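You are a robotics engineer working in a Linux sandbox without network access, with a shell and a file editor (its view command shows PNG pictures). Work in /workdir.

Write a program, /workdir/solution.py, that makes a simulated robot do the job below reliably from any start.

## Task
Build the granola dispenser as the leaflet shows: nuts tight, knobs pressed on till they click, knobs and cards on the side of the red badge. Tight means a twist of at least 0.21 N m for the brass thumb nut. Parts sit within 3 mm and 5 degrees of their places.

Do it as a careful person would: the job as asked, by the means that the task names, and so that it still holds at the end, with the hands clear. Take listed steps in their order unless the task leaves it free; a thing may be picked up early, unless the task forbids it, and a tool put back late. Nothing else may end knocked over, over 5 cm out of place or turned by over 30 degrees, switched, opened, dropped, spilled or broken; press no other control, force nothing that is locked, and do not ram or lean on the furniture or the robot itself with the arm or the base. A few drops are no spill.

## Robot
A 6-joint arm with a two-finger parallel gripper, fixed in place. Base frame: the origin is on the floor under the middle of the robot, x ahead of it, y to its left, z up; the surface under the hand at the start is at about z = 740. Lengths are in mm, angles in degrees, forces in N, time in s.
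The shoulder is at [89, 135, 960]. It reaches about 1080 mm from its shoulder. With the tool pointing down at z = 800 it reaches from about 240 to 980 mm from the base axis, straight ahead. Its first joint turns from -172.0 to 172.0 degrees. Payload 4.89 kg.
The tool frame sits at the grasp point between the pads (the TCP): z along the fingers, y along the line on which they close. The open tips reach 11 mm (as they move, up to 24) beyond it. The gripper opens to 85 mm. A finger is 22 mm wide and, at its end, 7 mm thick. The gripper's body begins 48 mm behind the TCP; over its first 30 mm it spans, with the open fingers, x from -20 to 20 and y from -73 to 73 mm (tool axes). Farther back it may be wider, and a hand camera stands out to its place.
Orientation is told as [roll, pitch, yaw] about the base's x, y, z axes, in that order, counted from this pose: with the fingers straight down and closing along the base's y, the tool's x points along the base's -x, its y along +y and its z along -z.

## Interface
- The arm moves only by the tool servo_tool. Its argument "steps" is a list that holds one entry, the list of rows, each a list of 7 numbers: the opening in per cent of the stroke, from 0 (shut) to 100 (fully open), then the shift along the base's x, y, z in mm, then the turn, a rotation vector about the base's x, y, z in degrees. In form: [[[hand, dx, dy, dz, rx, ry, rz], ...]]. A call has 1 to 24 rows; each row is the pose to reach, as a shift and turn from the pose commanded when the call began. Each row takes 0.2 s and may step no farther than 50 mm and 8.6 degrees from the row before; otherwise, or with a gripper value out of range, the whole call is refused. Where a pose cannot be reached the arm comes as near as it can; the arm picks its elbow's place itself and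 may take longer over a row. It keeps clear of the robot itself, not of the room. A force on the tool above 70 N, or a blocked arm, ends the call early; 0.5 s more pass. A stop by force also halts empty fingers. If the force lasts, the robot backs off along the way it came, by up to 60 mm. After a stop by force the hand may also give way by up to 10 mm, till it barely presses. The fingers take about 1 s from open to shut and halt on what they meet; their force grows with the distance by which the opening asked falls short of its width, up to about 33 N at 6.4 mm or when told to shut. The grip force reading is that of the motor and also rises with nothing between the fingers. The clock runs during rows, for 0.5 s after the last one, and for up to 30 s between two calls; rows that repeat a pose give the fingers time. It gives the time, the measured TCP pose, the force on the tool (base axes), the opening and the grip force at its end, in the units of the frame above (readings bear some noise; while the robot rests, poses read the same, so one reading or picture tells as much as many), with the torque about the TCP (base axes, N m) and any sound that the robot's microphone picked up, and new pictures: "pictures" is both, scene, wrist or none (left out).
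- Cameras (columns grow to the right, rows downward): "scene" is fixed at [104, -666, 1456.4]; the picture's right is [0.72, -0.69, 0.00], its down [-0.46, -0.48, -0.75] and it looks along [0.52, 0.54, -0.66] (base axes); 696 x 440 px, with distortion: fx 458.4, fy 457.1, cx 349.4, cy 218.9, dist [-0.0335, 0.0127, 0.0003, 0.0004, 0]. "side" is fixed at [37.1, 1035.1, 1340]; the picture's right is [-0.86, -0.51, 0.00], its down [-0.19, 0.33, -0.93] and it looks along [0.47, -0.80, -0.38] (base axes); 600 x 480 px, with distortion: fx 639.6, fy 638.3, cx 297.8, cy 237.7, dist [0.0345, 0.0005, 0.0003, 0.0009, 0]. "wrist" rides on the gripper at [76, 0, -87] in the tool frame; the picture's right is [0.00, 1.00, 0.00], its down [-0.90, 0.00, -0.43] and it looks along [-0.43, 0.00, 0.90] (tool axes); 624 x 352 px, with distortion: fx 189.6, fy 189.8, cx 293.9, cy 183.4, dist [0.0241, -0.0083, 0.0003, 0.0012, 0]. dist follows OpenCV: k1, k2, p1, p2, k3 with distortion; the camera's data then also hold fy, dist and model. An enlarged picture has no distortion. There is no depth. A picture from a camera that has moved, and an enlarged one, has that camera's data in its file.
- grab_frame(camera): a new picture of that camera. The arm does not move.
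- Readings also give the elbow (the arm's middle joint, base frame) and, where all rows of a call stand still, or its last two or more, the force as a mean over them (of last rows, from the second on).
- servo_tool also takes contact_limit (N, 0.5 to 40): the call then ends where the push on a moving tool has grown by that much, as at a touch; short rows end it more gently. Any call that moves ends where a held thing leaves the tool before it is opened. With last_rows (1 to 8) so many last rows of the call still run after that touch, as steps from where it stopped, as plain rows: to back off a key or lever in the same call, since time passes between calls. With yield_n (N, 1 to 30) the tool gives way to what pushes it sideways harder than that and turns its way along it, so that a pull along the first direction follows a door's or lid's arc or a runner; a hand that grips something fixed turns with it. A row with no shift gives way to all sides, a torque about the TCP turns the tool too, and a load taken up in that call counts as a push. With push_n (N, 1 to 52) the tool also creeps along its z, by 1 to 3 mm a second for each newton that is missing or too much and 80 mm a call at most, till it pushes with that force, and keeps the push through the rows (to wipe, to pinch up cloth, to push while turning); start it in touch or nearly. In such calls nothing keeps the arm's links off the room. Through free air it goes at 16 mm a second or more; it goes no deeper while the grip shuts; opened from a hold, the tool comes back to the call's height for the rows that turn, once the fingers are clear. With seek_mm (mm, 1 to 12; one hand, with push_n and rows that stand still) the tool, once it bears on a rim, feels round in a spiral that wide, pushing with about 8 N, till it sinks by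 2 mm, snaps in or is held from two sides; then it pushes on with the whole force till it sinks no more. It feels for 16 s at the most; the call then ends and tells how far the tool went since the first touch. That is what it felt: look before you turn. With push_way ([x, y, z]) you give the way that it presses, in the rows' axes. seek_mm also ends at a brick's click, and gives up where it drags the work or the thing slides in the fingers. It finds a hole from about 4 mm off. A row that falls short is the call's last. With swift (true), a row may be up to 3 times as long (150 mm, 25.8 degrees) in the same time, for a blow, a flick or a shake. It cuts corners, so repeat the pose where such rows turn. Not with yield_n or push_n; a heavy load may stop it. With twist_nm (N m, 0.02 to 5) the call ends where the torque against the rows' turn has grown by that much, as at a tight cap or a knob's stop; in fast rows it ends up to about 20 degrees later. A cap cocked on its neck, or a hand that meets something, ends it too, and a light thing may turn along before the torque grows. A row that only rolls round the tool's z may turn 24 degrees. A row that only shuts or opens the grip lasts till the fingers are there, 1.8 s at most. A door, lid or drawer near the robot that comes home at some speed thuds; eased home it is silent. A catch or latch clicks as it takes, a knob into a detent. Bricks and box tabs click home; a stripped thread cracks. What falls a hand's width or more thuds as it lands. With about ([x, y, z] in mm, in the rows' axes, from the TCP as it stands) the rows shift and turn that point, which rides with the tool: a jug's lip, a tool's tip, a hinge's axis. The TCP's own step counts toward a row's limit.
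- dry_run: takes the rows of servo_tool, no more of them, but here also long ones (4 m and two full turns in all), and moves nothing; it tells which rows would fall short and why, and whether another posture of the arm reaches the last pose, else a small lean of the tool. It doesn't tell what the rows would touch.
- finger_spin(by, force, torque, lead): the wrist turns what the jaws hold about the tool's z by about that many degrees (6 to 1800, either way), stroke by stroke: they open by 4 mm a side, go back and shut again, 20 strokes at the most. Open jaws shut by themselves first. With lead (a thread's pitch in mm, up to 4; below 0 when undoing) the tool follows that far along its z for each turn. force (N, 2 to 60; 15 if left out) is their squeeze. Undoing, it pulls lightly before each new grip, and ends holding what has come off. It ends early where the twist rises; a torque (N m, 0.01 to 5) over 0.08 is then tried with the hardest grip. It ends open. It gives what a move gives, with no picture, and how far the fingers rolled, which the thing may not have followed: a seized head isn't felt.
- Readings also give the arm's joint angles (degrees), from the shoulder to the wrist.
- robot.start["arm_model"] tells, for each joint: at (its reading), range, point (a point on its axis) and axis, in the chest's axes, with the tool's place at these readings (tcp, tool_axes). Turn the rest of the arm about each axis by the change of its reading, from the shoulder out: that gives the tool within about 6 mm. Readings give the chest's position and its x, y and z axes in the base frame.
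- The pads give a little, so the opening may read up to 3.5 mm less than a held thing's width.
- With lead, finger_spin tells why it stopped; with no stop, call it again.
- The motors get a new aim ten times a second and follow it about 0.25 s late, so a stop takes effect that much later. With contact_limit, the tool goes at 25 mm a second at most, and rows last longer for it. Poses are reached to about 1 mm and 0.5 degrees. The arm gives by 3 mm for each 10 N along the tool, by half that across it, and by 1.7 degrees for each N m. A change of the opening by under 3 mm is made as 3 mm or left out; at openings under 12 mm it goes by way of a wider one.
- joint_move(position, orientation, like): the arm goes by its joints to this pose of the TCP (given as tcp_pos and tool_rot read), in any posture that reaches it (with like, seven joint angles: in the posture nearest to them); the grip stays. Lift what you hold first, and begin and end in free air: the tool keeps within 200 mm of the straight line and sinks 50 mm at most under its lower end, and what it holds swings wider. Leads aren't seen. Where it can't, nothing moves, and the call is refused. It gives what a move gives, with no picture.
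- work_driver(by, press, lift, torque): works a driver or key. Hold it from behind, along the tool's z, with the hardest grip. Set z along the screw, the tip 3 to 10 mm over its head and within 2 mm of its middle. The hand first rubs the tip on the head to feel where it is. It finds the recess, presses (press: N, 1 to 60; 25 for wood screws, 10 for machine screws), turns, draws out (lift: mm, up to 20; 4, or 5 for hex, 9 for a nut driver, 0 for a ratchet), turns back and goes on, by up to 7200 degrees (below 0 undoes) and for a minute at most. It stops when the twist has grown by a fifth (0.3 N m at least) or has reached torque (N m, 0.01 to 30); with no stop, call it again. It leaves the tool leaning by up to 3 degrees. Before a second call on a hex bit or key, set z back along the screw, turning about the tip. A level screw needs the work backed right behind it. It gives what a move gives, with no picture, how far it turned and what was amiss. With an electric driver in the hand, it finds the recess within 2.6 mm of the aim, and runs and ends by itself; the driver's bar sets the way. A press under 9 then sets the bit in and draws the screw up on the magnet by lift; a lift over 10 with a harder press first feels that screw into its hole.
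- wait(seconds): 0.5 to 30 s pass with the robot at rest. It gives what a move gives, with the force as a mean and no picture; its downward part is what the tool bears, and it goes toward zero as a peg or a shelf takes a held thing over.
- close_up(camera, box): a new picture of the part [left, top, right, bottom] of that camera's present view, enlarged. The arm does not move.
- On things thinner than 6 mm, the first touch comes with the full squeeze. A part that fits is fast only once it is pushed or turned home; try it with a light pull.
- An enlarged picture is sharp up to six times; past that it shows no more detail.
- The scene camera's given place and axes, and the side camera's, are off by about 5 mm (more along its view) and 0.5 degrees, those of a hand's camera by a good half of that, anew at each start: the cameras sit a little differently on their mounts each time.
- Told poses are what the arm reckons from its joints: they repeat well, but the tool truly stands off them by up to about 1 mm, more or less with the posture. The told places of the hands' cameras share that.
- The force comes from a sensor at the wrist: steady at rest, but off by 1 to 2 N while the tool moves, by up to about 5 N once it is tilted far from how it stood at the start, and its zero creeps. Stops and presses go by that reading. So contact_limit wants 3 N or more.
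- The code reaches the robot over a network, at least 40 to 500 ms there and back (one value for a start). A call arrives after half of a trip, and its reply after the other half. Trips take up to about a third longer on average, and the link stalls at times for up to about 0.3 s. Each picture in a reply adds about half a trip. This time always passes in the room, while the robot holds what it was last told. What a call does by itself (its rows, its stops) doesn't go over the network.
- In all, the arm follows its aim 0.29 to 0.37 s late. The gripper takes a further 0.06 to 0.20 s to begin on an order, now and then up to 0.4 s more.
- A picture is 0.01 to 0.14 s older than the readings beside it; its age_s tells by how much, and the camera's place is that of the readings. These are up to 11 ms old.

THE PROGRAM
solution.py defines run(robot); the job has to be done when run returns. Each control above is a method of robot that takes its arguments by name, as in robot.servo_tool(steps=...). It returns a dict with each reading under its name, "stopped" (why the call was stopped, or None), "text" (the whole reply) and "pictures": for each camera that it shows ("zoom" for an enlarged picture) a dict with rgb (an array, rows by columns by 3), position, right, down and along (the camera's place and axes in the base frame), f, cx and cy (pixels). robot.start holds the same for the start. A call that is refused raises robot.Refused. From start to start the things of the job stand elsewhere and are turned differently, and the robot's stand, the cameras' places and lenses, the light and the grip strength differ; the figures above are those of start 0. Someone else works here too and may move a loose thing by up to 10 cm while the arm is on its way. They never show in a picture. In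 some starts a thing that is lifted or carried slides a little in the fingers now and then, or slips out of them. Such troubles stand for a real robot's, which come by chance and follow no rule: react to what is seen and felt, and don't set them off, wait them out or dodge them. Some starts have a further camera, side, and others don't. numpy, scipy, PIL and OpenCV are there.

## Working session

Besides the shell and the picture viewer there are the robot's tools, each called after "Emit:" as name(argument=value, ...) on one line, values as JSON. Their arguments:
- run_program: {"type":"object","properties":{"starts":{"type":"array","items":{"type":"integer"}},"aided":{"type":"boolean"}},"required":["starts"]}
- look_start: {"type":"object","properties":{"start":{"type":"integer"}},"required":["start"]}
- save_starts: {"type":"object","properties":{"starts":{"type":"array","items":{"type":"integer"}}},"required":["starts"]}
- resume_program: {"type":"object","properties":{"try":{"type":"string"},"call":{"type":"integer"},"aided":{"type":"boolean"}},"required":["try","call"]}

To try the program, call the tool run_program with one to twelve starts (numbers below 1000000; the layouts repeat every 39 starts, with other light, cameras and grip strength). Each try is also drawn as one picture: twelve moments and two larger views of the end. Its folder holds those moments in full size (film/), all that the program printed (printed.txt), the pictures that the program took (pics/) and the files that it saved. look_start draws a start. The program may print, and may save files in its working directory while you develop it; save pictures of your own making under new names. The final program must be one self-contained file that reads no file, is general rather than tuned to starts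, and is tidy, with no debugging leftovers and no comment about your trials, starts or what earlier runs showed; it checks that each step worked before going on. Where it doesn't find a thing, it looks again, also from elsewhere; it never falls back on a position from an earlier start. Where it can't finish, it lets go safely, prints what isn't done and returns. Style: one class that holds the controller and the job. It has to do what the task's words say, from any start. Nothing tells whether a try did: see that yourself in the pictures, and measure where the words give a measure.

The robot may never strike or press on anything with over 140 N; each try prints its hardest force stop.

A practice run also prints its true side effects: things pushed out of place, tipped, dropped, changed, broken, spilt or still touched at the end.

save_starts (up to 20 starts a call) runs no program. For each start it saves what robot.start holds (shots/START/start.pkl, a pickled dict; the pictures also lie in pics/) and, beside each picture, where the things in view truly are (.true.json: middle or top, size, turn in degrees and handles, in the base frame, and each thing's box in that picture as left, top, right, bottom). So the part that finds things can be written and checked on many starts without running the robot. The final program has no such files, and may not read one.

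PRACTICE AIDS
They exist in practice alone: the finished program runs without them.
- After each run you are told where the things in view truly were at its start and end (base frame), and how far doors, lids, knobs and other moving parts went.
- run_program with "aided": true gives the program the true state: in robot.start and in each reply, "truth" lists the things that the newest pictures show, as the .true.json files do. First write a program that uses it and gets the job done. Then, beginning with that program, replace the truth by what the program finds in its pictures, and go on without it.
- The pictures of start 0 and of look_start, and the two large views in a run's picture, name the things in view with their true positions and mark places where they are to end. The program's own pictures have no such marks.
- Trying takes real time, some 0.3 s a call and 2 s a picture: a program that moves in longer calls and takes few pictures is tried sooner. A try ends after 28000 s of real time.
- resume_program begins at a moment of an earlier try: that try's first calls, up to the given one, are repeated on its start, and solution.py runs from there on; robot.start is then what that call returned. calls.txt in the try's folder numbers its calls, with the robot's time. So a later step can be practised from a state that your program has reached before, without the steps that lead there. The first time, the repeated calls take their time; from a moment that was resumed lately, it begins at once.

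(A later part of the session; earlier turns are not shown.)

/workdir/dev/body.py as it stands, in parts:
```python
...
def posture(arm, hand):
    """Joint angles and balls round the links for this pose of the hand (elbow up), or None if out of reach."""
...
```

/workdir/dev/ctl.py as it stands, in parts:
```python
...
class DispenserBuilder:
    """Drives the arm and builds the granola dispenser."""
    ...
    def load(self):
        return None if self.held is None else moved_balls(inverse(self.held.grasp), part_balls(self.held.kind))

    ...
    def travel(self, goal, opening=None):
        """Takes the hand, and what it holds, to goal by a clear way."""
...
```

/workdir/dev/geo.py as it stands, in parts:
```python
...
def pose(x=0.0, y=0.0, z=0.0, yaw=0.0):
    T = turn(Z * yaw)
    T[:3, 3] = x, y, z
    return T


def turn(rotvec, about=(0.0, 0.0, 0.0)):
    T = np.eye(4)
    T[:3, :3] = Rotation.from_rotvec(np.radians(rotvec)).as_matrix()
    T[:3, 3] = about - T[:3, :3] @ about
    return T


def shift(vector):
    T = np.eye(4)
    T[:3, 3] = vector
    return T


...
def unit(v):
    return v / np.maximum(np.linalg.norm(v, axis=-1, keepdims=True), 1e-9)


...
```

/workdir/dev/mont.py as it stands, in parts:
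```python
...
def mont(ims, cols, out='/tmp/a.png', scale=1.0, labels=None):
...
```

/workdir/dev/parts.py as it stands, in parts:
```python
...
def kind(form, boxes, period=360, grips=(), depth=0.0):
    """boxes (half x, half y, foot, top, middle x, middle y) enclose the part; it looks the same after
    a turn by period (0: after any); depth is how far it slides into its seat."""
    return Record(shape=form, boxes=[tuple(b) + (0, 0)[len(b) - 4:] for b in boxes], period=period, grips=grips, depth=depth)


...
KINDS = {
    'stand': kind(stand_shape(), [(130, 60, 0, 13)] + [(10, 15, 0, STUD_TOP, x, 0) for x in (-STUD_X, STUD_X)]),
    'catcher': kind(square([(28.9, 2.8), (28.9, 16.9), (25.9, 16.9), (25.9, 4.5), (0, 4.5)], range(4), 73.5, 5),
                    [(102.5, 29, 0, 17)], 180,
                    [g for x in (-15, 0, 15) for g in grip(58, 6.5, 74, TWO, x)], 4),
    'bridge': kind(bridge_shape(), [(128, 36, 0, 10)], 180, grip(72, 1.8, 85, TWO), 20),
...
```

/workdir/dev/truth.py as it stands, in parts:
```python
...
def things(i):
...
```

```bash
cd /workdir/dev; cat ctl.py plan.py t1.py build.py
```

```text
from body import *


HOVER = 70.0


class Trouble(Exception):
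    """A step did not work out."""


class DispenserBuilder:
    """Drives the arm and builds the granola dispenser."""

    def __init__(self, robot):
        self.robot = robot
        self.arm = arm_of(robot.start['arm_model'], np.array(robot.start['chest position']))
        self.note(robot.start)
        self.aim = self.hand.copy()
        self.opening = self.width
        self.lens = view_of(robot.start['pictures']['wrist'])
        self.mount = inverse(self.hand) @ self.lens.told
        self.correction = np.eye(4)
        self.table = 740.0
        self.things = []
        self.held = None

    # ------------------------------------------------------------ moving

    def note(self, reply):
        self.hand = shift(reply['tcp_pos'])
        self.hand[:3, :3] = Rotation.from_euler('xyz', reply['tool_rot'], degrees=True).as_matrix()
        self.width, self.force = reply['width'], np.array(reply['ft_force'])
        self.reply = reply
        return reply

    def servo(self, poses, **options):
        """Sends the hand through these poses; returns why it stopped early, or None."""
        while poses:
            rows = []
            for T in poses[:24]:
                rotvec = rotvec_of(T @ inverse(self.aim))
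                if np.linalg.norm(rotvec) > 165:
                    break
                rows.append([self.opening / 0.85, *(T[:3, 3] - self.aim[:3, 3]), *rotvec])
            rows = np.round(rows, 3)
            rows[:, 0] = np.clip(rows[:, 0], 0, 100)
            reply = self.note(self.robot.servo_tool(steps=[rows.tolist()], pictures='none', **options))
            if reply['stopped'] or 'push_n' in options or 'yield_n' in options:
                self.aim = self.hand.copy()
                return reply['stopped']
            self.aim, poses = poses[len(rows) - 1], poses[len(rows):]
        return None

    def line(self, goal, step=30.0, **options):
        a, b = coordinates(self.aim), coordinates(goal)
        b[5] = a[5] + wrap(b[5] - a[5])
        return self.servo([pose_at(c) for c in eased(a, b, step)] + [goal], **options)

    def set_opening(self, width):
        self.opening = width
        return self.servo([self.aim])

    def feel(self, goal, limit=4.0):
        """Creeps toward goal; tells whether something was touched on the way."""
        a, b = coordinates(self.aim), coordinates(goal)
        b[5] = a[5] + wrap(b[5] - a[5])
        count = int(np.clip(np.linalg.norm(b[:3] - a[:3]) / 2, 1, 24))
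        return self.servo([pose_at(c) for c in np.linspace(a, b, count + 1)[1:]], contact_limit=limit)

    def trim(self, goal, tolerance=0.35):
        """Takes out what the joints' friction left of the way to goal; returns the lead that the aim needs."""
        for _ in range(3):
            error = goal @ inverse(self.hand)
            miss, twist = goal[:3, 3] - self.hand[:3, 3], rotvec_of(error)
            if np.linalg.norm(miss) < tolerance and np.linalg.norm(twist) < 0.25:
                break
            self.servo([shift(0.8 * miss) @ turn(0.8 * twist, self.aim[:3, 3]) @ self.aim] * 2)
        return self.aim @ inverse(self.hand)

    # ------------------------------------------------------------ planning

    def obstacles(self, *but):
        return boxes_of([t for t in self.things if t is not self.held and not any(t is other for other in but)])

    def room(self, hand, width, boxes, load=None):
        """Least gap of the pads and of all else to the boxes and the table; None if out of reach."""
        arm = posture(self.arm, hand)
        if arm is None:
            return None
        balls = np.vstack([moved_balls(hand, hand_balls(width)), arm.balls] + ([] if load is None else [moved_balls(hand, load)]))
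        gap = np.minimum(gaps(balls, boxes), balls[:, 2] - balls[:, 3] - self.table)
        return gap[:24].min(), gap[24:].min()

    def load(self):
        return None if self.held is None else moved_balls(inverse(self.held.grasp), part_balls(self.held.kind))

    def route(self, start, goal, width, load=None):
        """Corners of a clear way from start to goal: up, across and down, as low as is safe."""
        boxes = self.obstacles()
        a, b = coordinates(start), coordinates(goal)
        ends = [self.room(T, width, boxes, load) for T in (start, goal)]
        if ends[1] is None:
            return None
        need = [min(min(end) - 0.5, 12) if end else -np.inf for end in ends]
        arms = [posture(self.arm, T) for T in (start, goal)]
        expected = wrap(b[5] - a[5]) if arms[0] is None else (arms[1].joints - arms[0].joints) @ (1, 0, 0, 0, 0, -1)
        b[5] = a[5] + expected + wrap(b[5] - a[5] - expected)

        def clear(p, q, least):
            count = 2 + int(np.linalg.norm(q[:3] - p[:3]) / 15 + (np.linalg.norm(q[3:5] - p[3:5]) + abs(q[5] - p[5])) / 8)
            rooms = (self.room(pose_at(c), width, boxes, load) for c in np.linspace(p, q, count)[1:])
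            return all(room is not None and min(room) >= least for room in rooms)

        def raised(c, height):
            top = c.copy()
            top[2] = max(height, c[2])
            for _ in range(25):
                if posture(self.arm, pose_at(top)):
                    break
                top[:2] -= 10 * unit(top[:2] - self.arm.root[:2])
            return top

        for least in (20, 8):
            for height in np.arange(min(a[2], b[2]), self.table + 520, 25):
                over_a, over_b = raised(a, height), raised(b, height)
                if not clear(over_b, b, min(need[1], least)) or not clear(a, over_a, min(need[0], least)):
                    continue
                middle = raised((over_a + over_b) / 2, height)
                across = min(least, *need) if np.linalg.norm(a[:2] - b[:2]) < 30 and abs(a[5] - b[5]) < 10 else least
                for way in ([over_a, over_b], [over_a, middle, over_b]):
                    if all(clear(p, q, across) for p, q in zip(way, way[1:])):
                        return [a] + way + [b]
        return None

    def travel(self, goal, opening=None):
        """Takes the hand, and what it holds, to goal by a clear way."""
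        width = self.width if opening is None else max(opening, self.width)
        corners = self.route(self.aim, goal, width, self.load())
        if corners is None:
            raise Trouble('no clear way for the arm')
        if opening is not None:
            self.opening = opening
        step = 30 if self.held else 42
        path = [pose_at(c) for p, q in zip(corners, corners[1:]) if abs(q - p).max() > 1e-6 for c in eased(p, q, step)]
        stopped = self.servo(path + [goal])
        if stopped:
            raise Trouble('the arm was stopped on its way: ' + stopped)

    # ------------------------------------------------------------ looking

    def look(self, points=None, margin=6.0):
        """A picture from the hand's camera, enlarged to these points if any are given."""
        if points is None:
            picture = self.robot.grab_frame(camera='wrist')['pictures']['wrist']
        else:
            self.lens.T = self.hand @ self.mount @ self.correction
            size = np.array(self.lens.size)
            pixels = np.clip(project(self.lens, points), 0, size)
            half = size / 2 * np.clip(((np.ptp(pixels, axis=0) + 2 * margin) / size).max(), 1 / 6, 1)
            middle = np.clip((pixels.min(0) + pixels.max(0)) / 2, half, size - half)
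            box = [int(v) for v in np.r_[middle - half, middle + half]]
            picture = self.robot.close_up(camera='wrist', box=box)['pictures']['zoom']
        view = view_of(picture, self.correction)
        view.hand = view.told @ inverse(self.mount)
        view.blockers = apply(view.hand, hand_faces(self.width))
        return view

    def look_at(self, *things):
        return self.look(np.vstack([apply(t.T, part_balls(t.kind)[:, :3]) for t in things]))
    # ------------------------------------------------------------ choosing grips

    def comfort(self, hands, width, boxes):
        """A cost for standing at these poses that grows as things come near; None if one can't be taken."""
        rooms = [self.room(hand, width, boxes) for hand in hands]
        if any(room is None or min(room) < 0 for room in rooms):
            return None
        bend = min(posture(self.arm, hand).joints[2] for hand in hands)
        return (max(0, 10 - min(room[1] for room in rooms)) + 2 * max(0, 3 - min(room[0] for room in rooms))
                + max(0, 28 - bend) / 3)

    def choose(self, part, goals, leans, out=Z):
        """The best way to hold the part so that it can go to one of the goals, coming from the side out."""
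        boxes, plans = self.obstacles(part), []
        approach = KINDS[part.kind].depth + 25
        for rank, lean in enumerate(leans):
            extra = 0.4 * abs(abs(lean) - abs(leans[0]))
            if plans and min(plan.cost for plan in plans) < extra:
                break
            for way in KINDS[part.kind].grips:
                grasp = hand_on(way, lean)
                take = part.T @ grasp
                cost = self.comfort([take, shift(Z * 30) @ take, shift(Z * HOVER) @ take], way.opening, boxes)
                if cost is None:
                    continue
                cost += extra + abs(posture(self.arm, take).joints[5]) / 60
                for goal in goals(grasp):
                    put = goal @ grasp
                    more = self.comfort([put, shift(out * approach) @ put, shift(Z * HOVER) @ put], way.opening - 2, boxes)
                    if more is not None:
                        more += abs(posture(self.arm, put).joints[5]) / 40 + np.linalg.norm(lean_and_yaw(put)[0]) / 10
                        plans.append(Record(way=way, lean=lean, grasp=grasp, goal=goal, cost=cost + more))
        return min(plans, key=lambda plan: plan.cost, default=None)
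import pickle
np.set_printoptions(precision=2,suppress=True,linewidth=150)
def fmt(T): return '%s rv%s'%(T[:3,3],rotvec_of(T))
SAVE=[]
def setup(robot):
    j=DispenserBuilder(robot)
    j.correction=twisted(np.eye(4),np.array([0.65,-2.02,-1.54,-0.39,-0.18,-0.37])); j.table=z=740
    def add(k,T): t=Record(kind=k,T=T); j.things.append(t); return t
    S=add('stand',pose(745.6,-49.3,z,-89.74))
    for k,x,y,yaw in[('catcher',520,-50,-90),('bridge',608,-49,-90.6),('chute',696,134,-77),('chute',666,-236,-126),('housing',660,225,-88),('housing',936,-423,-177),('seal',686,373,106),('seal',532,-344,78),('hopper',808,167,-88),('hopper',801.6,-274.4,-58),('lid',818,301,-91),('lid',745,-430,-98),('knob',544,230,0),('nut',456,143,0),('holder',623,-363,-87),('nut',613,364,0)]:
        add(k,pose(x,y,z,yaw))
    add('wheel',pose(546,141,z,-79)@pose(y=11)); add('wheel',pose(548,-231,z,-98))
    add('card',pose(601,-365,z+5,-87)); add('card',pose(645,-363,z+5,-87))
    return j,S
def st(j,tag): print('  ',tag,fmt(j.hand),'F',j.force,'w',j.width,j.reply['finger_force'],j.reply['stopped'],[l for l in j.reply['text'].split('\n') if 'sound' in l or 'hear' in l or 'click' in l])
def pick(j,part,way,lean=0):
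    K=KINDS[part.kind]; G=hand_on(way,lean)
    j.travel(shift(Z*70)@part.T@G,way.opening)
    v=j.look_at(part); part.T,sc=fit(K.shape,part.T,[v],6,FLAT if K.period else (0,1)); SAVE.append((part.kind,v,part.T))
    print(part.kind,'seen',fmt(part.T),round(sc,2))
    goal=part.T@G
    j.line(shift(Z*25)@goal); j.feel(goal,5); j.trim(goal); st(j,'at')
    j.set_opening(0); st(j,'shut')
    part.grasp=inverse(part.T)@j.hand; j.held=part
    j.line(shift(Z*50)@j.aim,15); st(j,'lifted')
def inhand(j):
    part=j.held; K=KINDS[part.kind]; part.T=j.hand@inverse(part.grasp)
    v=j.look_at(part); F=v.hand@pose(z=-15); s=placed(K.shape,inverse(F)@v.hand@inverse(part.grasp))
    F2,sc=fit(s,F,[v],2,(0,1,2,4)); print('  inhand',fmt(inverse(F)@F2),round(sc,2)); part.grasp=part.grasp@inverse(v.hand)@F@shift(-(inverse(F)@F2)[:3,3]*[1,1,0])@inverse(F)@v.hand; SAVE.append((part.kind,v,F2@inverse(F)@v.hand@inverse(part.grasp)))
def put(j,goal,release=True):
    part=j.held; K=KINDS[part.kind]; H=goal@part.grasp
    j.travel(shift(Z*(K.depth+25))@H); inhand(j); H=goal@part.grasp
    near=shift(Z*(K.depth+3))@H
    j.line(near); lead=j.trim(near); st(j,'near')
    j.feel(shift(-Z*4)@lead@H,6); st(j,'touch'); print('   short by',j.hand[:3,3]-H[:3,3])
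    if release: rel(j,goal)
def rel(j,goal):
    part=j.held; K=KINDS[part.kind]
    j.set_opening(min(85,j.width+14)); j.held=None; j.line(shift(Z*70)@j.aim); part.T=goal
    v=j.look_at(part); part.T,sc=fit(K.shape,goal,[v],2,(0,1,2,5) if K.period else (0,1,2)); SAVE.append((part.kind,v,part.T))
    print('  placed off by',fmt(inverse(goal)@part.T),round(sc,2))
def get(j,k,i=0): return [t for t in j.things if t.kind==k][i]
def wayfor(part,yaw,sel=lambda w:True):
    return min([w for w in KINDS[part.kind].grips if sel(w)],key=lambda w:abs(wrap(yaw_of(part.T@w.T)-yaw)))


LEANS=(0,15,-15,25,-25,35,-35,45,-45)
def do(j,p,goal,release=True):
    per=KINDS[p.kind].period or 30
    pl=j.choose(p,lambda g:[goal@pose(yaw=a) for a in range(0,360,per)],LEANS); print('plan',p.kind,pl.lean,round(pl.cost,1))
    pick(j,p,pl.way,pl.lean); put(j,pl.goal,release)
def run(robot):
    j,S=setup(robot)
    try:
        j.travel(pose(720,-49,960,0))
        do(j,get(j,'catcher'),S.T@pose(z=11))
        B=get(j,'bridge'); do(j,B,S.T@pose(z=98))
        for i,x in((0,-115),(1,115)):
            do(j,get(j,'nut',i),S.T@pose(x,0,118),False)
            for i in range(4):
                r=j.note(robot.finger_spin(by=1800,force=20,torque=0.3,lead=1.25)); print(r['tcp_pos'],r['fingers rolled'],r['stopped']); j.aim=j.hand.copy(); j.opening=j.width
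                if r['stopped']: break
            rel(j,S.T@pose(x,0,108))
        def al(T): g=T.copy(); g[:3,:3]=S.T[:3,:3]; return g
        for i,x in((0,-1),(1,1)):
            C=get(j,'chute',i); do(j,C,al(B.T)@pose(x*BAY_X,0,10-22.4))
        for i in(0,1):
            do(j,get(j,'housing',i),al(get(j,'chute',i).T)@pose(z=29.2))
        for i in(0,1):
            do(j,get(j,'wheel',i),al(get(j,'housing',i).T)@pose(z=32.6-AXLE_HEIGHT))
        W=get(j,'wheel'); Hs=get(j,'housing')
        K=get(j,'knob'); goal=al(Hs.T)@pose(0,-SPINDLE_END,32.6)@turn(X*90); out=goal[:3,2]
        pl=j.choose(K,lambda g:[goal@pose(yaw=max(range(360),key=lambda a:(goal@pose(yaw=a)@g)[2,2]))],(45,),out); goal=pl.goal
        pick(j,K,pl.way,45); H=goal@K.grasp
        j.travel(shift(out*30)@H); inhand(j); H=goal@K.grasp
        j.line(shift(out*3)@H); lead=j.trim(shift(out*3)@H); st(j,'near')
        pickle.dump((j.things,lead,H,out,j.aim,j.mount,j.arm,j.lens),open('state.pkl','wb'))
        for lim in(4,8,12):
            j.feel(shift(-out*20)@lead@H,lim); st(j,'touch'); print('   in by',-(j.hand[:3,3]-H[:3,3])@out, j.reply['text'].split('chest axes')[1][60:])
            SAVE.append(('knob',j.look_at(Hs,W),goal))
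    finally:
        for k,v,T in SAVE: del v.tone
        pickle.dump(SAVE,open('save.pkl','wb'))
import sys,re
out=''
for f in sys.argv[1:]:
    s=open('/workdir/dev/'+f).read()
    s=re.sub(r'^from (geo|parts|body|ctl|find|job) import \*\n+','',s,flags=re.M)
    out+=('\n' if s.startswith('    ') else '\n\n' if out else '')+s
open('/workdir/solution.py','w').write(out)
compile(out,'s','exec')
```

```bash
cd /workdir; grep -n "nut" -A4 runs/011_start0/printed.txt | head -60; head -60 runs/011_start0/calls.txt | cut -c1-200; cat dev/calib0.py dev/draw.py dev/mont.py dev/showsave.py dev/truth.py dev/rect.py
```

```text
21:plan nut 0 0.2
22:nut seen [456.05 143.33 740.  ] rv[0. 0. 0.] 0.85
23-   at [455.7 143.8 770. ] rv[-0.  -0.1 -0.2] F [ 0.1 -0.2 -0.3] w 42.4 0.1 None []
24-   shut [455.7 143.8 770. ] rv[-0.  -0.1 -0.2] F [ 0.1  0.2 -0.1] w 0.0 26.6 None []
25-   lifted [455.7 143.3 819.8] rv[-0.  -0.1 -0.2] F [ 0.3 -0.5  0.1] w 0.0 26.6 None []
26-  inhand [-3.83  1.03 -1.22] rv[ 0.   10.96  0.  ] 0.44
--
32:plan nut 0 0.3
33:nut seen [612.92 363.53 740.  ] rv[0. 0. 0.] 0.78
34-   at [612.8 364.3 769.9] rv[-0.05  0.2  29.8 ] F [ 0.  -0.7 -0.1] w 42.0 0.2 None []
35-   shut [612.9 364.3 769.9] rv[-0.05  0.2  29.8 ] F [ 0.1 -0.7 -0.3] w 27.2 32.5 None []
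36-   lifted [612.7 364.  820.6] rv[-0.03  0.1  29.8 ] F [ 0.1 -0.3 -1.2] w 27.2 32.5 None []
37-  inhand [ 0.29  1.21 -0.02] rv[0.   2.28 0.  ] 0.87
1 2.8 s servo_tool
2 6.8 s servo_tool
3 6.9 s close_up
4 8.8 s servo_tool
5 12.0 s servo_tool
6 13.2 s servo_tool
7 14.4 s servo_tool
8 15.6 s servo_tool
9 17.8 s servo_tool
10 20.0 s servo_tool
11 25.5 s servo_tool
12 25.6 s close_up
13 27.1 s servo_tool
14 28.3 s servo_tool
15 29.5 s servo_tool
16 30.7 s servo_tool
17 32.5 s servo_tool
18 34.2 s servo_tool
19 36.1 s servo_tool
20 36.3 s close_up
21 38.6 s servo_tool
22 38.7 s close_up
23 40.6 s servo_tool
24 43.9 s servo_tool
25 45.0 s servo_tool
26 46.2 s servo_tool
27 48.5 s servo_tool
28 50.7 s servo_tool
29 54.6 s servo_tool
30 54.7 s close_up
31 56.2 s servo_tool
32 57.4 s servo_tool
33 58.5 s servo_tool
34 59.8 s servo_tool
35 63.2 s servo_tool
36 64.6 s servo_tool
37 66.6 s servo_tool
38 66.8 s close_up
39 71.3 s servo_tool
40 71.5 s close_up
41 73.4 s servo_tool
42 76.6 s servo_tool
43 77.8 s servo_tool
44 79.0 s servo_tool
45 80.2 s servo_tool
46 82.2 s servo_tool
47 84.6 s servo_tool
48 89.0 s servo_tool
49 89.1 s close_up
50 90.6 s servo_tool
51 91.9 s servo_tool
52 93.1 s servo_tool
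53 94.3 s servo_tool
54 95.7 s servo_tool
55 98.0 s finger_spin
56 99.4 s servo_tool
57 101.4 s servo_tool
58 101.5 s close_up
59 105.2 s servo_tool
60 105.3 s close_up
import pickle
from models import *; from draw import *; from mont import mont
np.set_printoptions(precision=2,suppress=True,linewidth=150)
M=pickle.load(open('../runs/007_start0/meas.pkl','rb'))
s=mk('bridge',P0['bridge']); T=pose(608,-49,740,-91)
vs=[view_of(p) for n,p,r in M if n=='bridge']
for v in vs:
    Ti,sc=fit(s,T,[v],6); print(Ti[:3,3],yaw_of(Ti).round(2),sc)
C=np.eye(4)
for it,(reach,blurs) in enumerate(((6,(3,2,1)),(3,(1,.6,.4)),(1.5,(.5,.3)),(1.5,(.4,.3)))):
    ev=[];R=[]
    for v in vs:
        v.T=v.told@C; e=edge_evidence(s,T,v,reach); ev.append(e); R.append(np.hstack([twist_rates(e,T),-twist_rates(e,v.T)]))
    x,sc=settle(stacked(ev),np.vstack(R),np.zeros(12),[10,10,10,1,1,5,5,5,5,1,1,1],blurs)
    T=twisted(T,x[:6]);C=twisted(C,x[6:]); print(sc,T[:3,3],rotvec_of(T),C[:3,3],rotvec_of(C))
for v in vs:
    v.T=v.told@C
    Ti,sc=fit(s,T,[v],2); print(Ti[:3,3],yaw_of(Ti).round(2),sc)
pickle.dump(C,open('C0.pkl','wb'))
from geo import *
def overlay(v,items,crop=None,gam=0.7,scale=1):
    im=(255*(v.rgb/255.)**gam).astype(np.uint8)
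    if scale!=1: im=cv2.resize(im,None,fx=scale,fy=scale,interpolation=cv2.INTER_CUBIC)
    allp=[]
    for s,T in items:
        b=inverse(T); pc=apply(T,visible_pieces(s,apply(b,v.T[:3,3]),apply(b,v.blockers)))
        uv=(project(v,pc)+.5)*scale-.5; allp.append(uv.reshape(-1,2))
        for a,b in uv:
            a,b=a+(b-a)*.2,a+(b-a)*.8
            cv2.line(im,tuple(int(x) for x in a*16),tuple(int(x) for x in b*16),(255,0,255),1,cv2.LINE_AA,4)
    if crop:
        p=np.concatenate(allp); c=(p.min(0)+p.max(0))/2 if len(p) else np.array(im.shape[1::-1])/2
        x=int(np.clip(c[0]-crop/2,0,max(0,im.shape[1]-crop))); y=int(np.clip(c[1]-crop/2,0,max(0,im.shape[0]-crop))); im=im[y:y+crop,x:x+crop]
    return im
import numpy as np, cv2
from PIL import Image
def mont(ims, cols, out='/tmp/a.png', scale=1.0, labels=None):
    ims=[cv2.resize(i,None,fx=scale,fy=scale,interpolation=cv2.INTER_AREA if scale<1 else cv2.INTER_CUBIC) if scale!=1 else i for i in ims]
    ims=[np.dstack([i]*3) if i.ndim==2 else i for i in ims]
    h=max(i.shape[0] for i in ims); w=max(i.shape[1] for i in ims)
    rows=(len(ims)+cols-1)//cols
    o=np.zeros((h*rows,w*cols,3),np.uint8)
    for k,i in enumerate(ims):
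        o[h*(k//cols):h*(k//cols)+i.shape[0],w*(k%cols):w*(k%cols)+i.shape[1]]=i
        if labels: cv2.putText(o,str(labels[k]),(w*(k%cols)+3,h*(k//cols)+14),0,0.5,(255,255,0),1,cv2.LINE_AA)
    Image.fromarray(o).save(out)
import sys,pickle
from body import *; from draw import *; from mont import mont
S=pickle.load(open(sys.argv[1],'rb'))
idx=eval(sys.argv[2]) if len(sys.argv)>2 else range(len(S))
print([(i,s[0]) for i,s in enumerate(S)])
mont([overlay(S[i][1],[(KINDS[S[i][0]].shape,S[i][2])]) for i in idx],int(sys.argv[3]) if len(sys.argv)>3 else 3,labels=list(idx),scale=float(sys.argv[4]) if len(sys.argv)>4 else 0.7)
import json,numpy as np
def things(i):
    seen={}
    import os
    for c in ('scene','wrist','side'):
        f=f'/workdir/shots/{i}/pics/000_{c}.true.json'
        if os.path.exists(f):
            for t in json.load(open(f))['things']: seen[(t['name'],tuple(t['centre']))]=t
    return list(seen.values())
import numpy as np, cv2, pickle, sys
sys.path.insert(0,'/workdir/dev')
from mont import mont
def proj(p,P):
    d=np.asarray(P,float)-p['position']; z=d@p['along']
    x,y=d@p['right']/z,d@p['down']/z
    if 'dist' in p:
        r=x*x+y*y; k=p['dist']; s=1+k[0]*r+k[1]*r*r
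        x,y=x*s+2*k[2]*x*y+k[3]*(r+2*x*x),y*s+k[2]*(r+2*y*y)+2*k[3]*x*y
    return np.stack([p['cx']+p['f']*x,p['cy']+p.get('fy',p['f'])*y],-1)
def rect(p,o,a,b,ha,hb,s,grid=10,gam=0.7):
    A,B=np.meshgrid(np.arange(-ha*s,ha*s+1)/s,-np.arange(-hb*s,hb*s+1)/s)
    uv=proj(p,np.array(o)+A[...,None]*a+B[...,None]*b).astype(np.float32)
    im=cv2.remap(p['rgb'],uv[...,0],uv[...,1],cv2.INTER_CUBIC)
    im=(255*(im/255.)**gam).astype(np.uint8)
    if grid:
        for g in range(-200,201,grid):
            for h in range(-200,201,grid):
                x,y=int((g+ha)*s),int((hb-h)*s)
                if 0<=x<im.shape[1] and 0<=y<im.shape[0]: cv2.drawMarker(im,(x,y),(255,0,0) if g and h else (0,0,255),cv2.MARKER_CROSS,4)
    return im
def ax(yaw):
    c,s=np.cos(np.radians(yaw)),np.sin(np.radians(yaw)); return np.array([c,s,0]),np.array([-s,c,0])
```

View /workdir/start0/pics/000_scene.png

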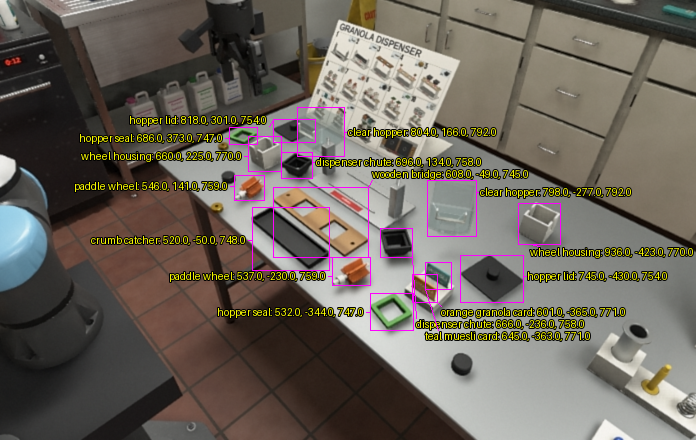

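View /workdir/start0/pics/000_wrist.png

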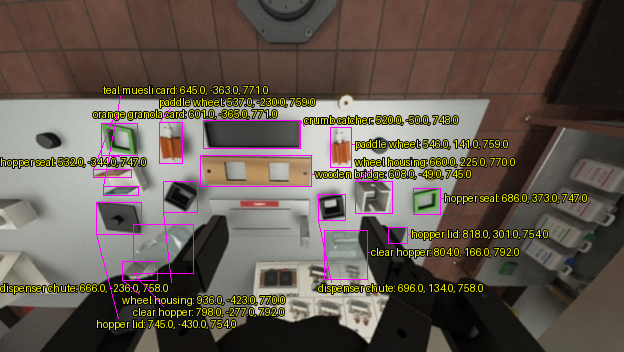

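```bash
cd /workdir/dev; python3 showsave.py ../runs/011_start0/save.pkl "[6,7,9,10]" 2 0.9; ls ../runs/011_start0 ../runs/011_start0/film; tail -30 ../runs/011_start0/printed.txt | cut -c1-300
```

```text
[(0, 'catcher'), (1, 'catcher'), (2, 'catcher'), (3, 'bridge'), (4, 'bridge'), (5, 'bridge'), (6, 'nut'), (7, 'nut'), (8, 'nut'), (9, 'nut'), (10, 'nut'), (11, 'nut'), (12, 'chute'), (13, 'chute'), (14, 'chute'), (15, 'chute'), (16, 'chute'), (17, 'chute'), (18, 'housing'), (19, 'housing'), (20, 'housing'), (21, 'housing'), (22, 'housing'), (23, 'housing'), (24, 'wheel'), (25, 'wheel'), (26, 'wheel'), (27, 'wheel'), (28, 'wheel'), (29, 'wheel'), (30, 'knob'), (31, 'knob'), (32, 'knob'), (33, 'knob'), (34, 'knob')]
../runs/011_start0:
calls.txt
film
film.png
pics
printed.txt
save.pkl
solution.py
state.pkl

../runs/011_start0/film:
00_0s.png
01_18s.png
02_44s.png
03_63s.png
04_82s.png
05_99s.png
06_125s.png
07_262s.png
08_333s.png
09_390s.png
10_485s.png
11_548s.png
  inhand [-1.51  0.88  1.52] rv[ 0.   -1.87  0.  ] 0.72
   near [700.8   4.5 956.4] rv[ 0.1  0.2 -0.1] F [-0.3 -0.1  0. ] w 15.9 32.6 None []
   touch [700.5   3.7 903.2] rv[0.4 0.  0.2] F [-0.6 -0.1  0.7] w 15.9 32.6 stopped in row 24: the force on the tool changed by as much as was asked; the commanded pose now lies on the row's line, as far along as the tool got []
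   short by [-0.07 -0.5  -0.23]
  placed off by [-1.64 -0.24  2.9 ] rv[0.   0.   1.52] 0.48
plan wheel 0 9.4
wheel seen [ 547.88 -230.85  740.  ] rv[ -0.    -0.   -97.79] 0.76
   at [ 502.3 -224.   774.4] rv[-0.06  0.51 -8.  ] F [ 0.  -0.4  0.2] w 30.4 0.1 None []
   shut [ 502.3 -224.   774.4] rv[-0.06  0.51 -8.1 ] F [ 0.  -0.6  0.3] w 15.9 33.1 None []
   lifted [ 502.6 -224.1  824.5] rv[-0.06  0.61 -8.  ] F [-0.5 -0.5 -0.8] w 15.9 32.2 None []
  inhand [-1.33  1.14  1.58] rv[ 0.   -1.26 -0.  ] 0.7
   near [ 700.6 -101.3  956.7] rv[-0.4  0.5  0.2] F [-0.3 -0.3 -0.1] w 15.9 32.4 None []
   touch [ 700.4 -101.   903.4] rv[-0.4  0.3  0.1] F [ 0.1 -0.4  0.7] w 15.9 32.7 stopped in row 24: the force on the tool changed by as much as was asked; the commanded pose now lies on the row's line, as far along as the tool got []
   short by [-0.12  0.02 -0.1 ]
  placed off by [-1.58 -0.85  3.71] rv[0.   0.   1.27] 0.46
knob seen [543.95 230.2  740.  ] rv[0. 0. 0.] 0.89
   at [552.2 232.2 765.8] rv[-5.81 44.65 14.43] F [ 1.3 -0.8  1.5] w 48.4 0.1 None []
   shut [552.3 232.2 765.9] rv[-5.81 44.65 14.43] F [ 1.1 -0.9  1.5] w 33.5 32.9 None []
   lifted [552.2 232.6 816. ] rv[-5.81 44.65 14.43] F [ 1.3 -0.9  0.9] w 33.5 33.2 None []
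  inhand [ 0.15  0.28 -0.04] rv[ 0.   -1.29 -0.  ] 0.75
   near [662.5   3.9 896.3] rv[ -0.03 -45.2    0.3 ] F [-0.9  0.1 -1.8] w 33.5 33.0 None []
   touch [680.    3.9 896.6] rv[ -0.03 -45.2    0.3 ] F [-0.8  0.4 -2.2] w 33.5 32.5 stopped in row 11: the force on the tool changed by as much as was asked; the commanded pose now lies on the row's line, as far along as the tool got ['heard: snap']
   in by 14.683537352010703  snap
stopped in row 11: the force on the tool changed by as much as was asked; the commanded pose now lies on the row's line, as far along as the tool got
   touch [681.5   3.8 898.9] rv[ -0.25 -44.81   0.92] F [-3.6  0.1 -0.7] w 33.5 32.6 stopped in row 2: the force on the tool changed by as much as was asked; the commanded pose now lies on the row's line, as far along as the tool got []
   in by 16.183068123885903 
stopped in row 2: the force on the tool changed by as much as was asked; the commanded pose now lies on the row's line, as far along as the tool got
   touch [680.9   4.2 898.1] rv[ -0.13 -45.2    0.26] F [-3.5  0.3 -0.6] w 33.5 32.8 stopped in row 2: the force on the tool changed by as much as was asked; the commanded pose now lies on the row's line, as far along as the tool got []
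   in by 15.584889437709023 
stopped in row 2: the force on the tool changed by as much as was asked; the commanded pose now lies on the row's line, as far along as the tool got
```

View /tmp/a.png

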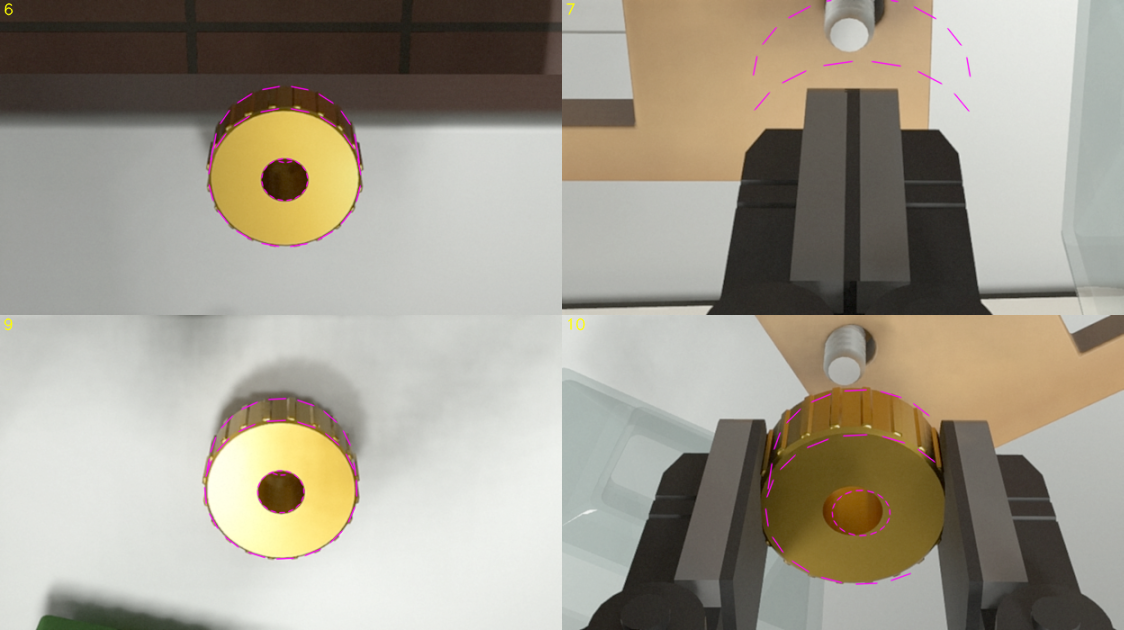

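```bash
cd /workdir/dev; python3 - <<'E'
from mont import mont
from PIL import Image
import numpy as np
ims=[np.array(Image.open(f'../runs/011_start0/film/{n}.png').convert('RGB')) for n in ('03_63s','04_82s','05_99s','11_548s')]
print(ims[0].shape)
mont(ims,2,scale=0.8)
E
```

```text
(400, 640, 3)
```

View /tmp/a.png

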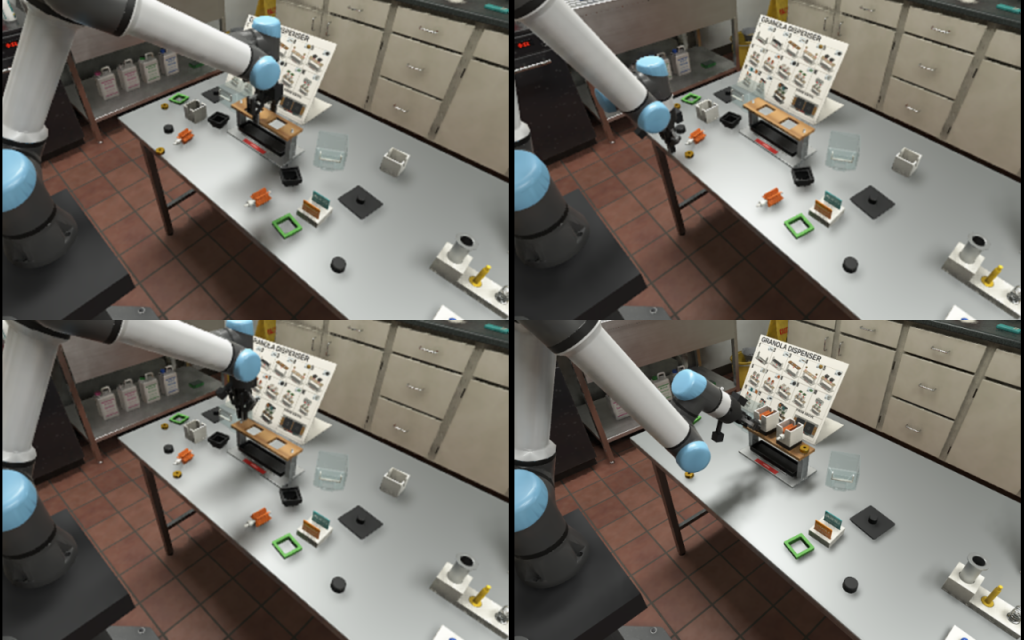

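```bash
cd /workdir/dev; cat > t2.py <<'E'
import pickle
def run(robot):
    j=DispenserBuilder(robot)
    KINDS['unknown']=kind(None,[(500,1200,0,300)])
    j.things.append(Record(kind='unknown',T=pose(900,0,j.table)))
    eye=j.mount[:3,3]
    out=[]
    for row,x in enumerate((500,660,820,980)):
        ys=np.arange(-450,451,300) if row%2==0 else np.arange(600,-601,-300)
        for y in ys:
            point=np.array([x,y,j.table]); radial=unit((point-j.arm.root)*[1,1,0])
            for slant in range(0,60,4):
                lean=turn(np.cross(radial,Z)*slant)
                hand=shift(point)@lean@pose(z=450/np.cos(np.radians(slant)))@turn(Y*5)@shift(-eye)
                arm=posture(j.arm,hand)
                if arm and arm.joints[2]>25: break
            else:
                print('skip',x,y); continue
            try: j.travel(hand,0)
            except Trouble as e:
                print(x,y,e); continue
            p=robot.close_up(camera='wrist',box=[138,10,450,186])['pictures']['zoom']
            print(x,y,slant,j.hand[:3,3].round())
            out.append(p)
    pickle.dump((robot.start,out),open('survey.pkl','wb'))
E
python3 build.py geo.py parts.py body.py ctl.py plan.py t2.py
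python3 - <<'E'
import sys; sys.path.insert(0,'/workdir')
import pickle, numpy as np
from solution import *
for s in (0,11):
    st=pickle.load(open(f'/workdir/shots/{s}/start.pkl','rb'))
    j=DispenserBuilder(Record(start=st)); eye=j.mount[:3,3]
    print(st['tcp_pos'],j.arm.root)
    for x in (500,660,820,980):
      r=[]
      for y in (-600,-300,0,300,600):
            point=np.array([x,y,j.table]); radial=unit((point-j.arm.root)*[1,1,0])
            for slant in range(0,60,4):
                lean=turn(np.cross(radial,Z)*slant)
                hand=shift(point)@lean@pose(z=450/np.cos(np.radians(slant)))@turn(Y*5)@shift(-eye)
                arm=posture(j.arm,hand)
                if arm and arm.joints[2]>25: break
            r.append((slant,hand[:3,3].round().tolist()))
      print(r)
E
```

```text
[513.7, 40.7, 1083.1] [ 5.990e+01 -1.000e-01  9.599e+02]
[(0, [568.0, -600.0, 1097.0]), (0, [568.0, -300.0, 1097.0]), (0, [568.0, -0.0, 1097.0]), (0, [568.0, 300.0, 1097.0]), (0, [568.0, 600.0, 1097.0])]
[(12, [673.0, -546.0, 1109.0]), (0, [728.0, -300.0, 1097.0]), (0, [728.0, -0.0, 1097.0]), (0, [728.0, 300.0, 1097.0]), (12, [673.0, 545.0, 1109.0])]
[(24, [757.0, -497.0, 1126.0]), (12, [816.0, -272.0, 1112.0]), (4, [863.0, -0.0, 1101.0]), (12, [816.0, 271.0, 1112.0]), (24, [757.0, 496.0, 1126.0])]
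[(32, [847.0, -469.0, 1141.0]), (24, [888.0, -248.0, 1131.0]), (20, [912.0, -0.0, 1125.0]), (24, [888.0, 248.0, 1131.0]), (32, [847.0, 468.0, 1141.0])]
[437.2, -204.8, 1009.2] [ 6.010e+01 -1.000e-01  9.602e+02]
[(0, [568.0, -601.0, 1096.0]), (0, [568.0, -301.0, 1096.0]), (0, [568.0, -1.0, 1096.0]), (0, [568.0, 299.0, 1096.0]), (0, [568.0, 599.0, 1096.0])]
[(12, [673.0, -546.0, 1108.0]), (0, [728.0, -301.0, 1096.0]), (0, [728.0, -1.0, 1096.0]), (0, [728.0, 299.0, 1096.0]), (12, [673.0, 545.0, 1108.0])]
[(24, [757.0, -497.0, 1126.0]), (12, [816.0, -272.0, 1112.0]), (4, [863.0, -1.0, 1101.0]), (12, [816.0, 271.0, 1111.0]), (24, [757.0, 496.0, 1126.0])]
[(32, [847.0, -469.0, 1141.0]), (24, [888.0, -249.0, 1131.0]), (20, [912.0, -1.0, 1125.0]), (24, [888.0, 247.0, 1131.0]), (32, [847.0, 468.0, 1141.0])]
```

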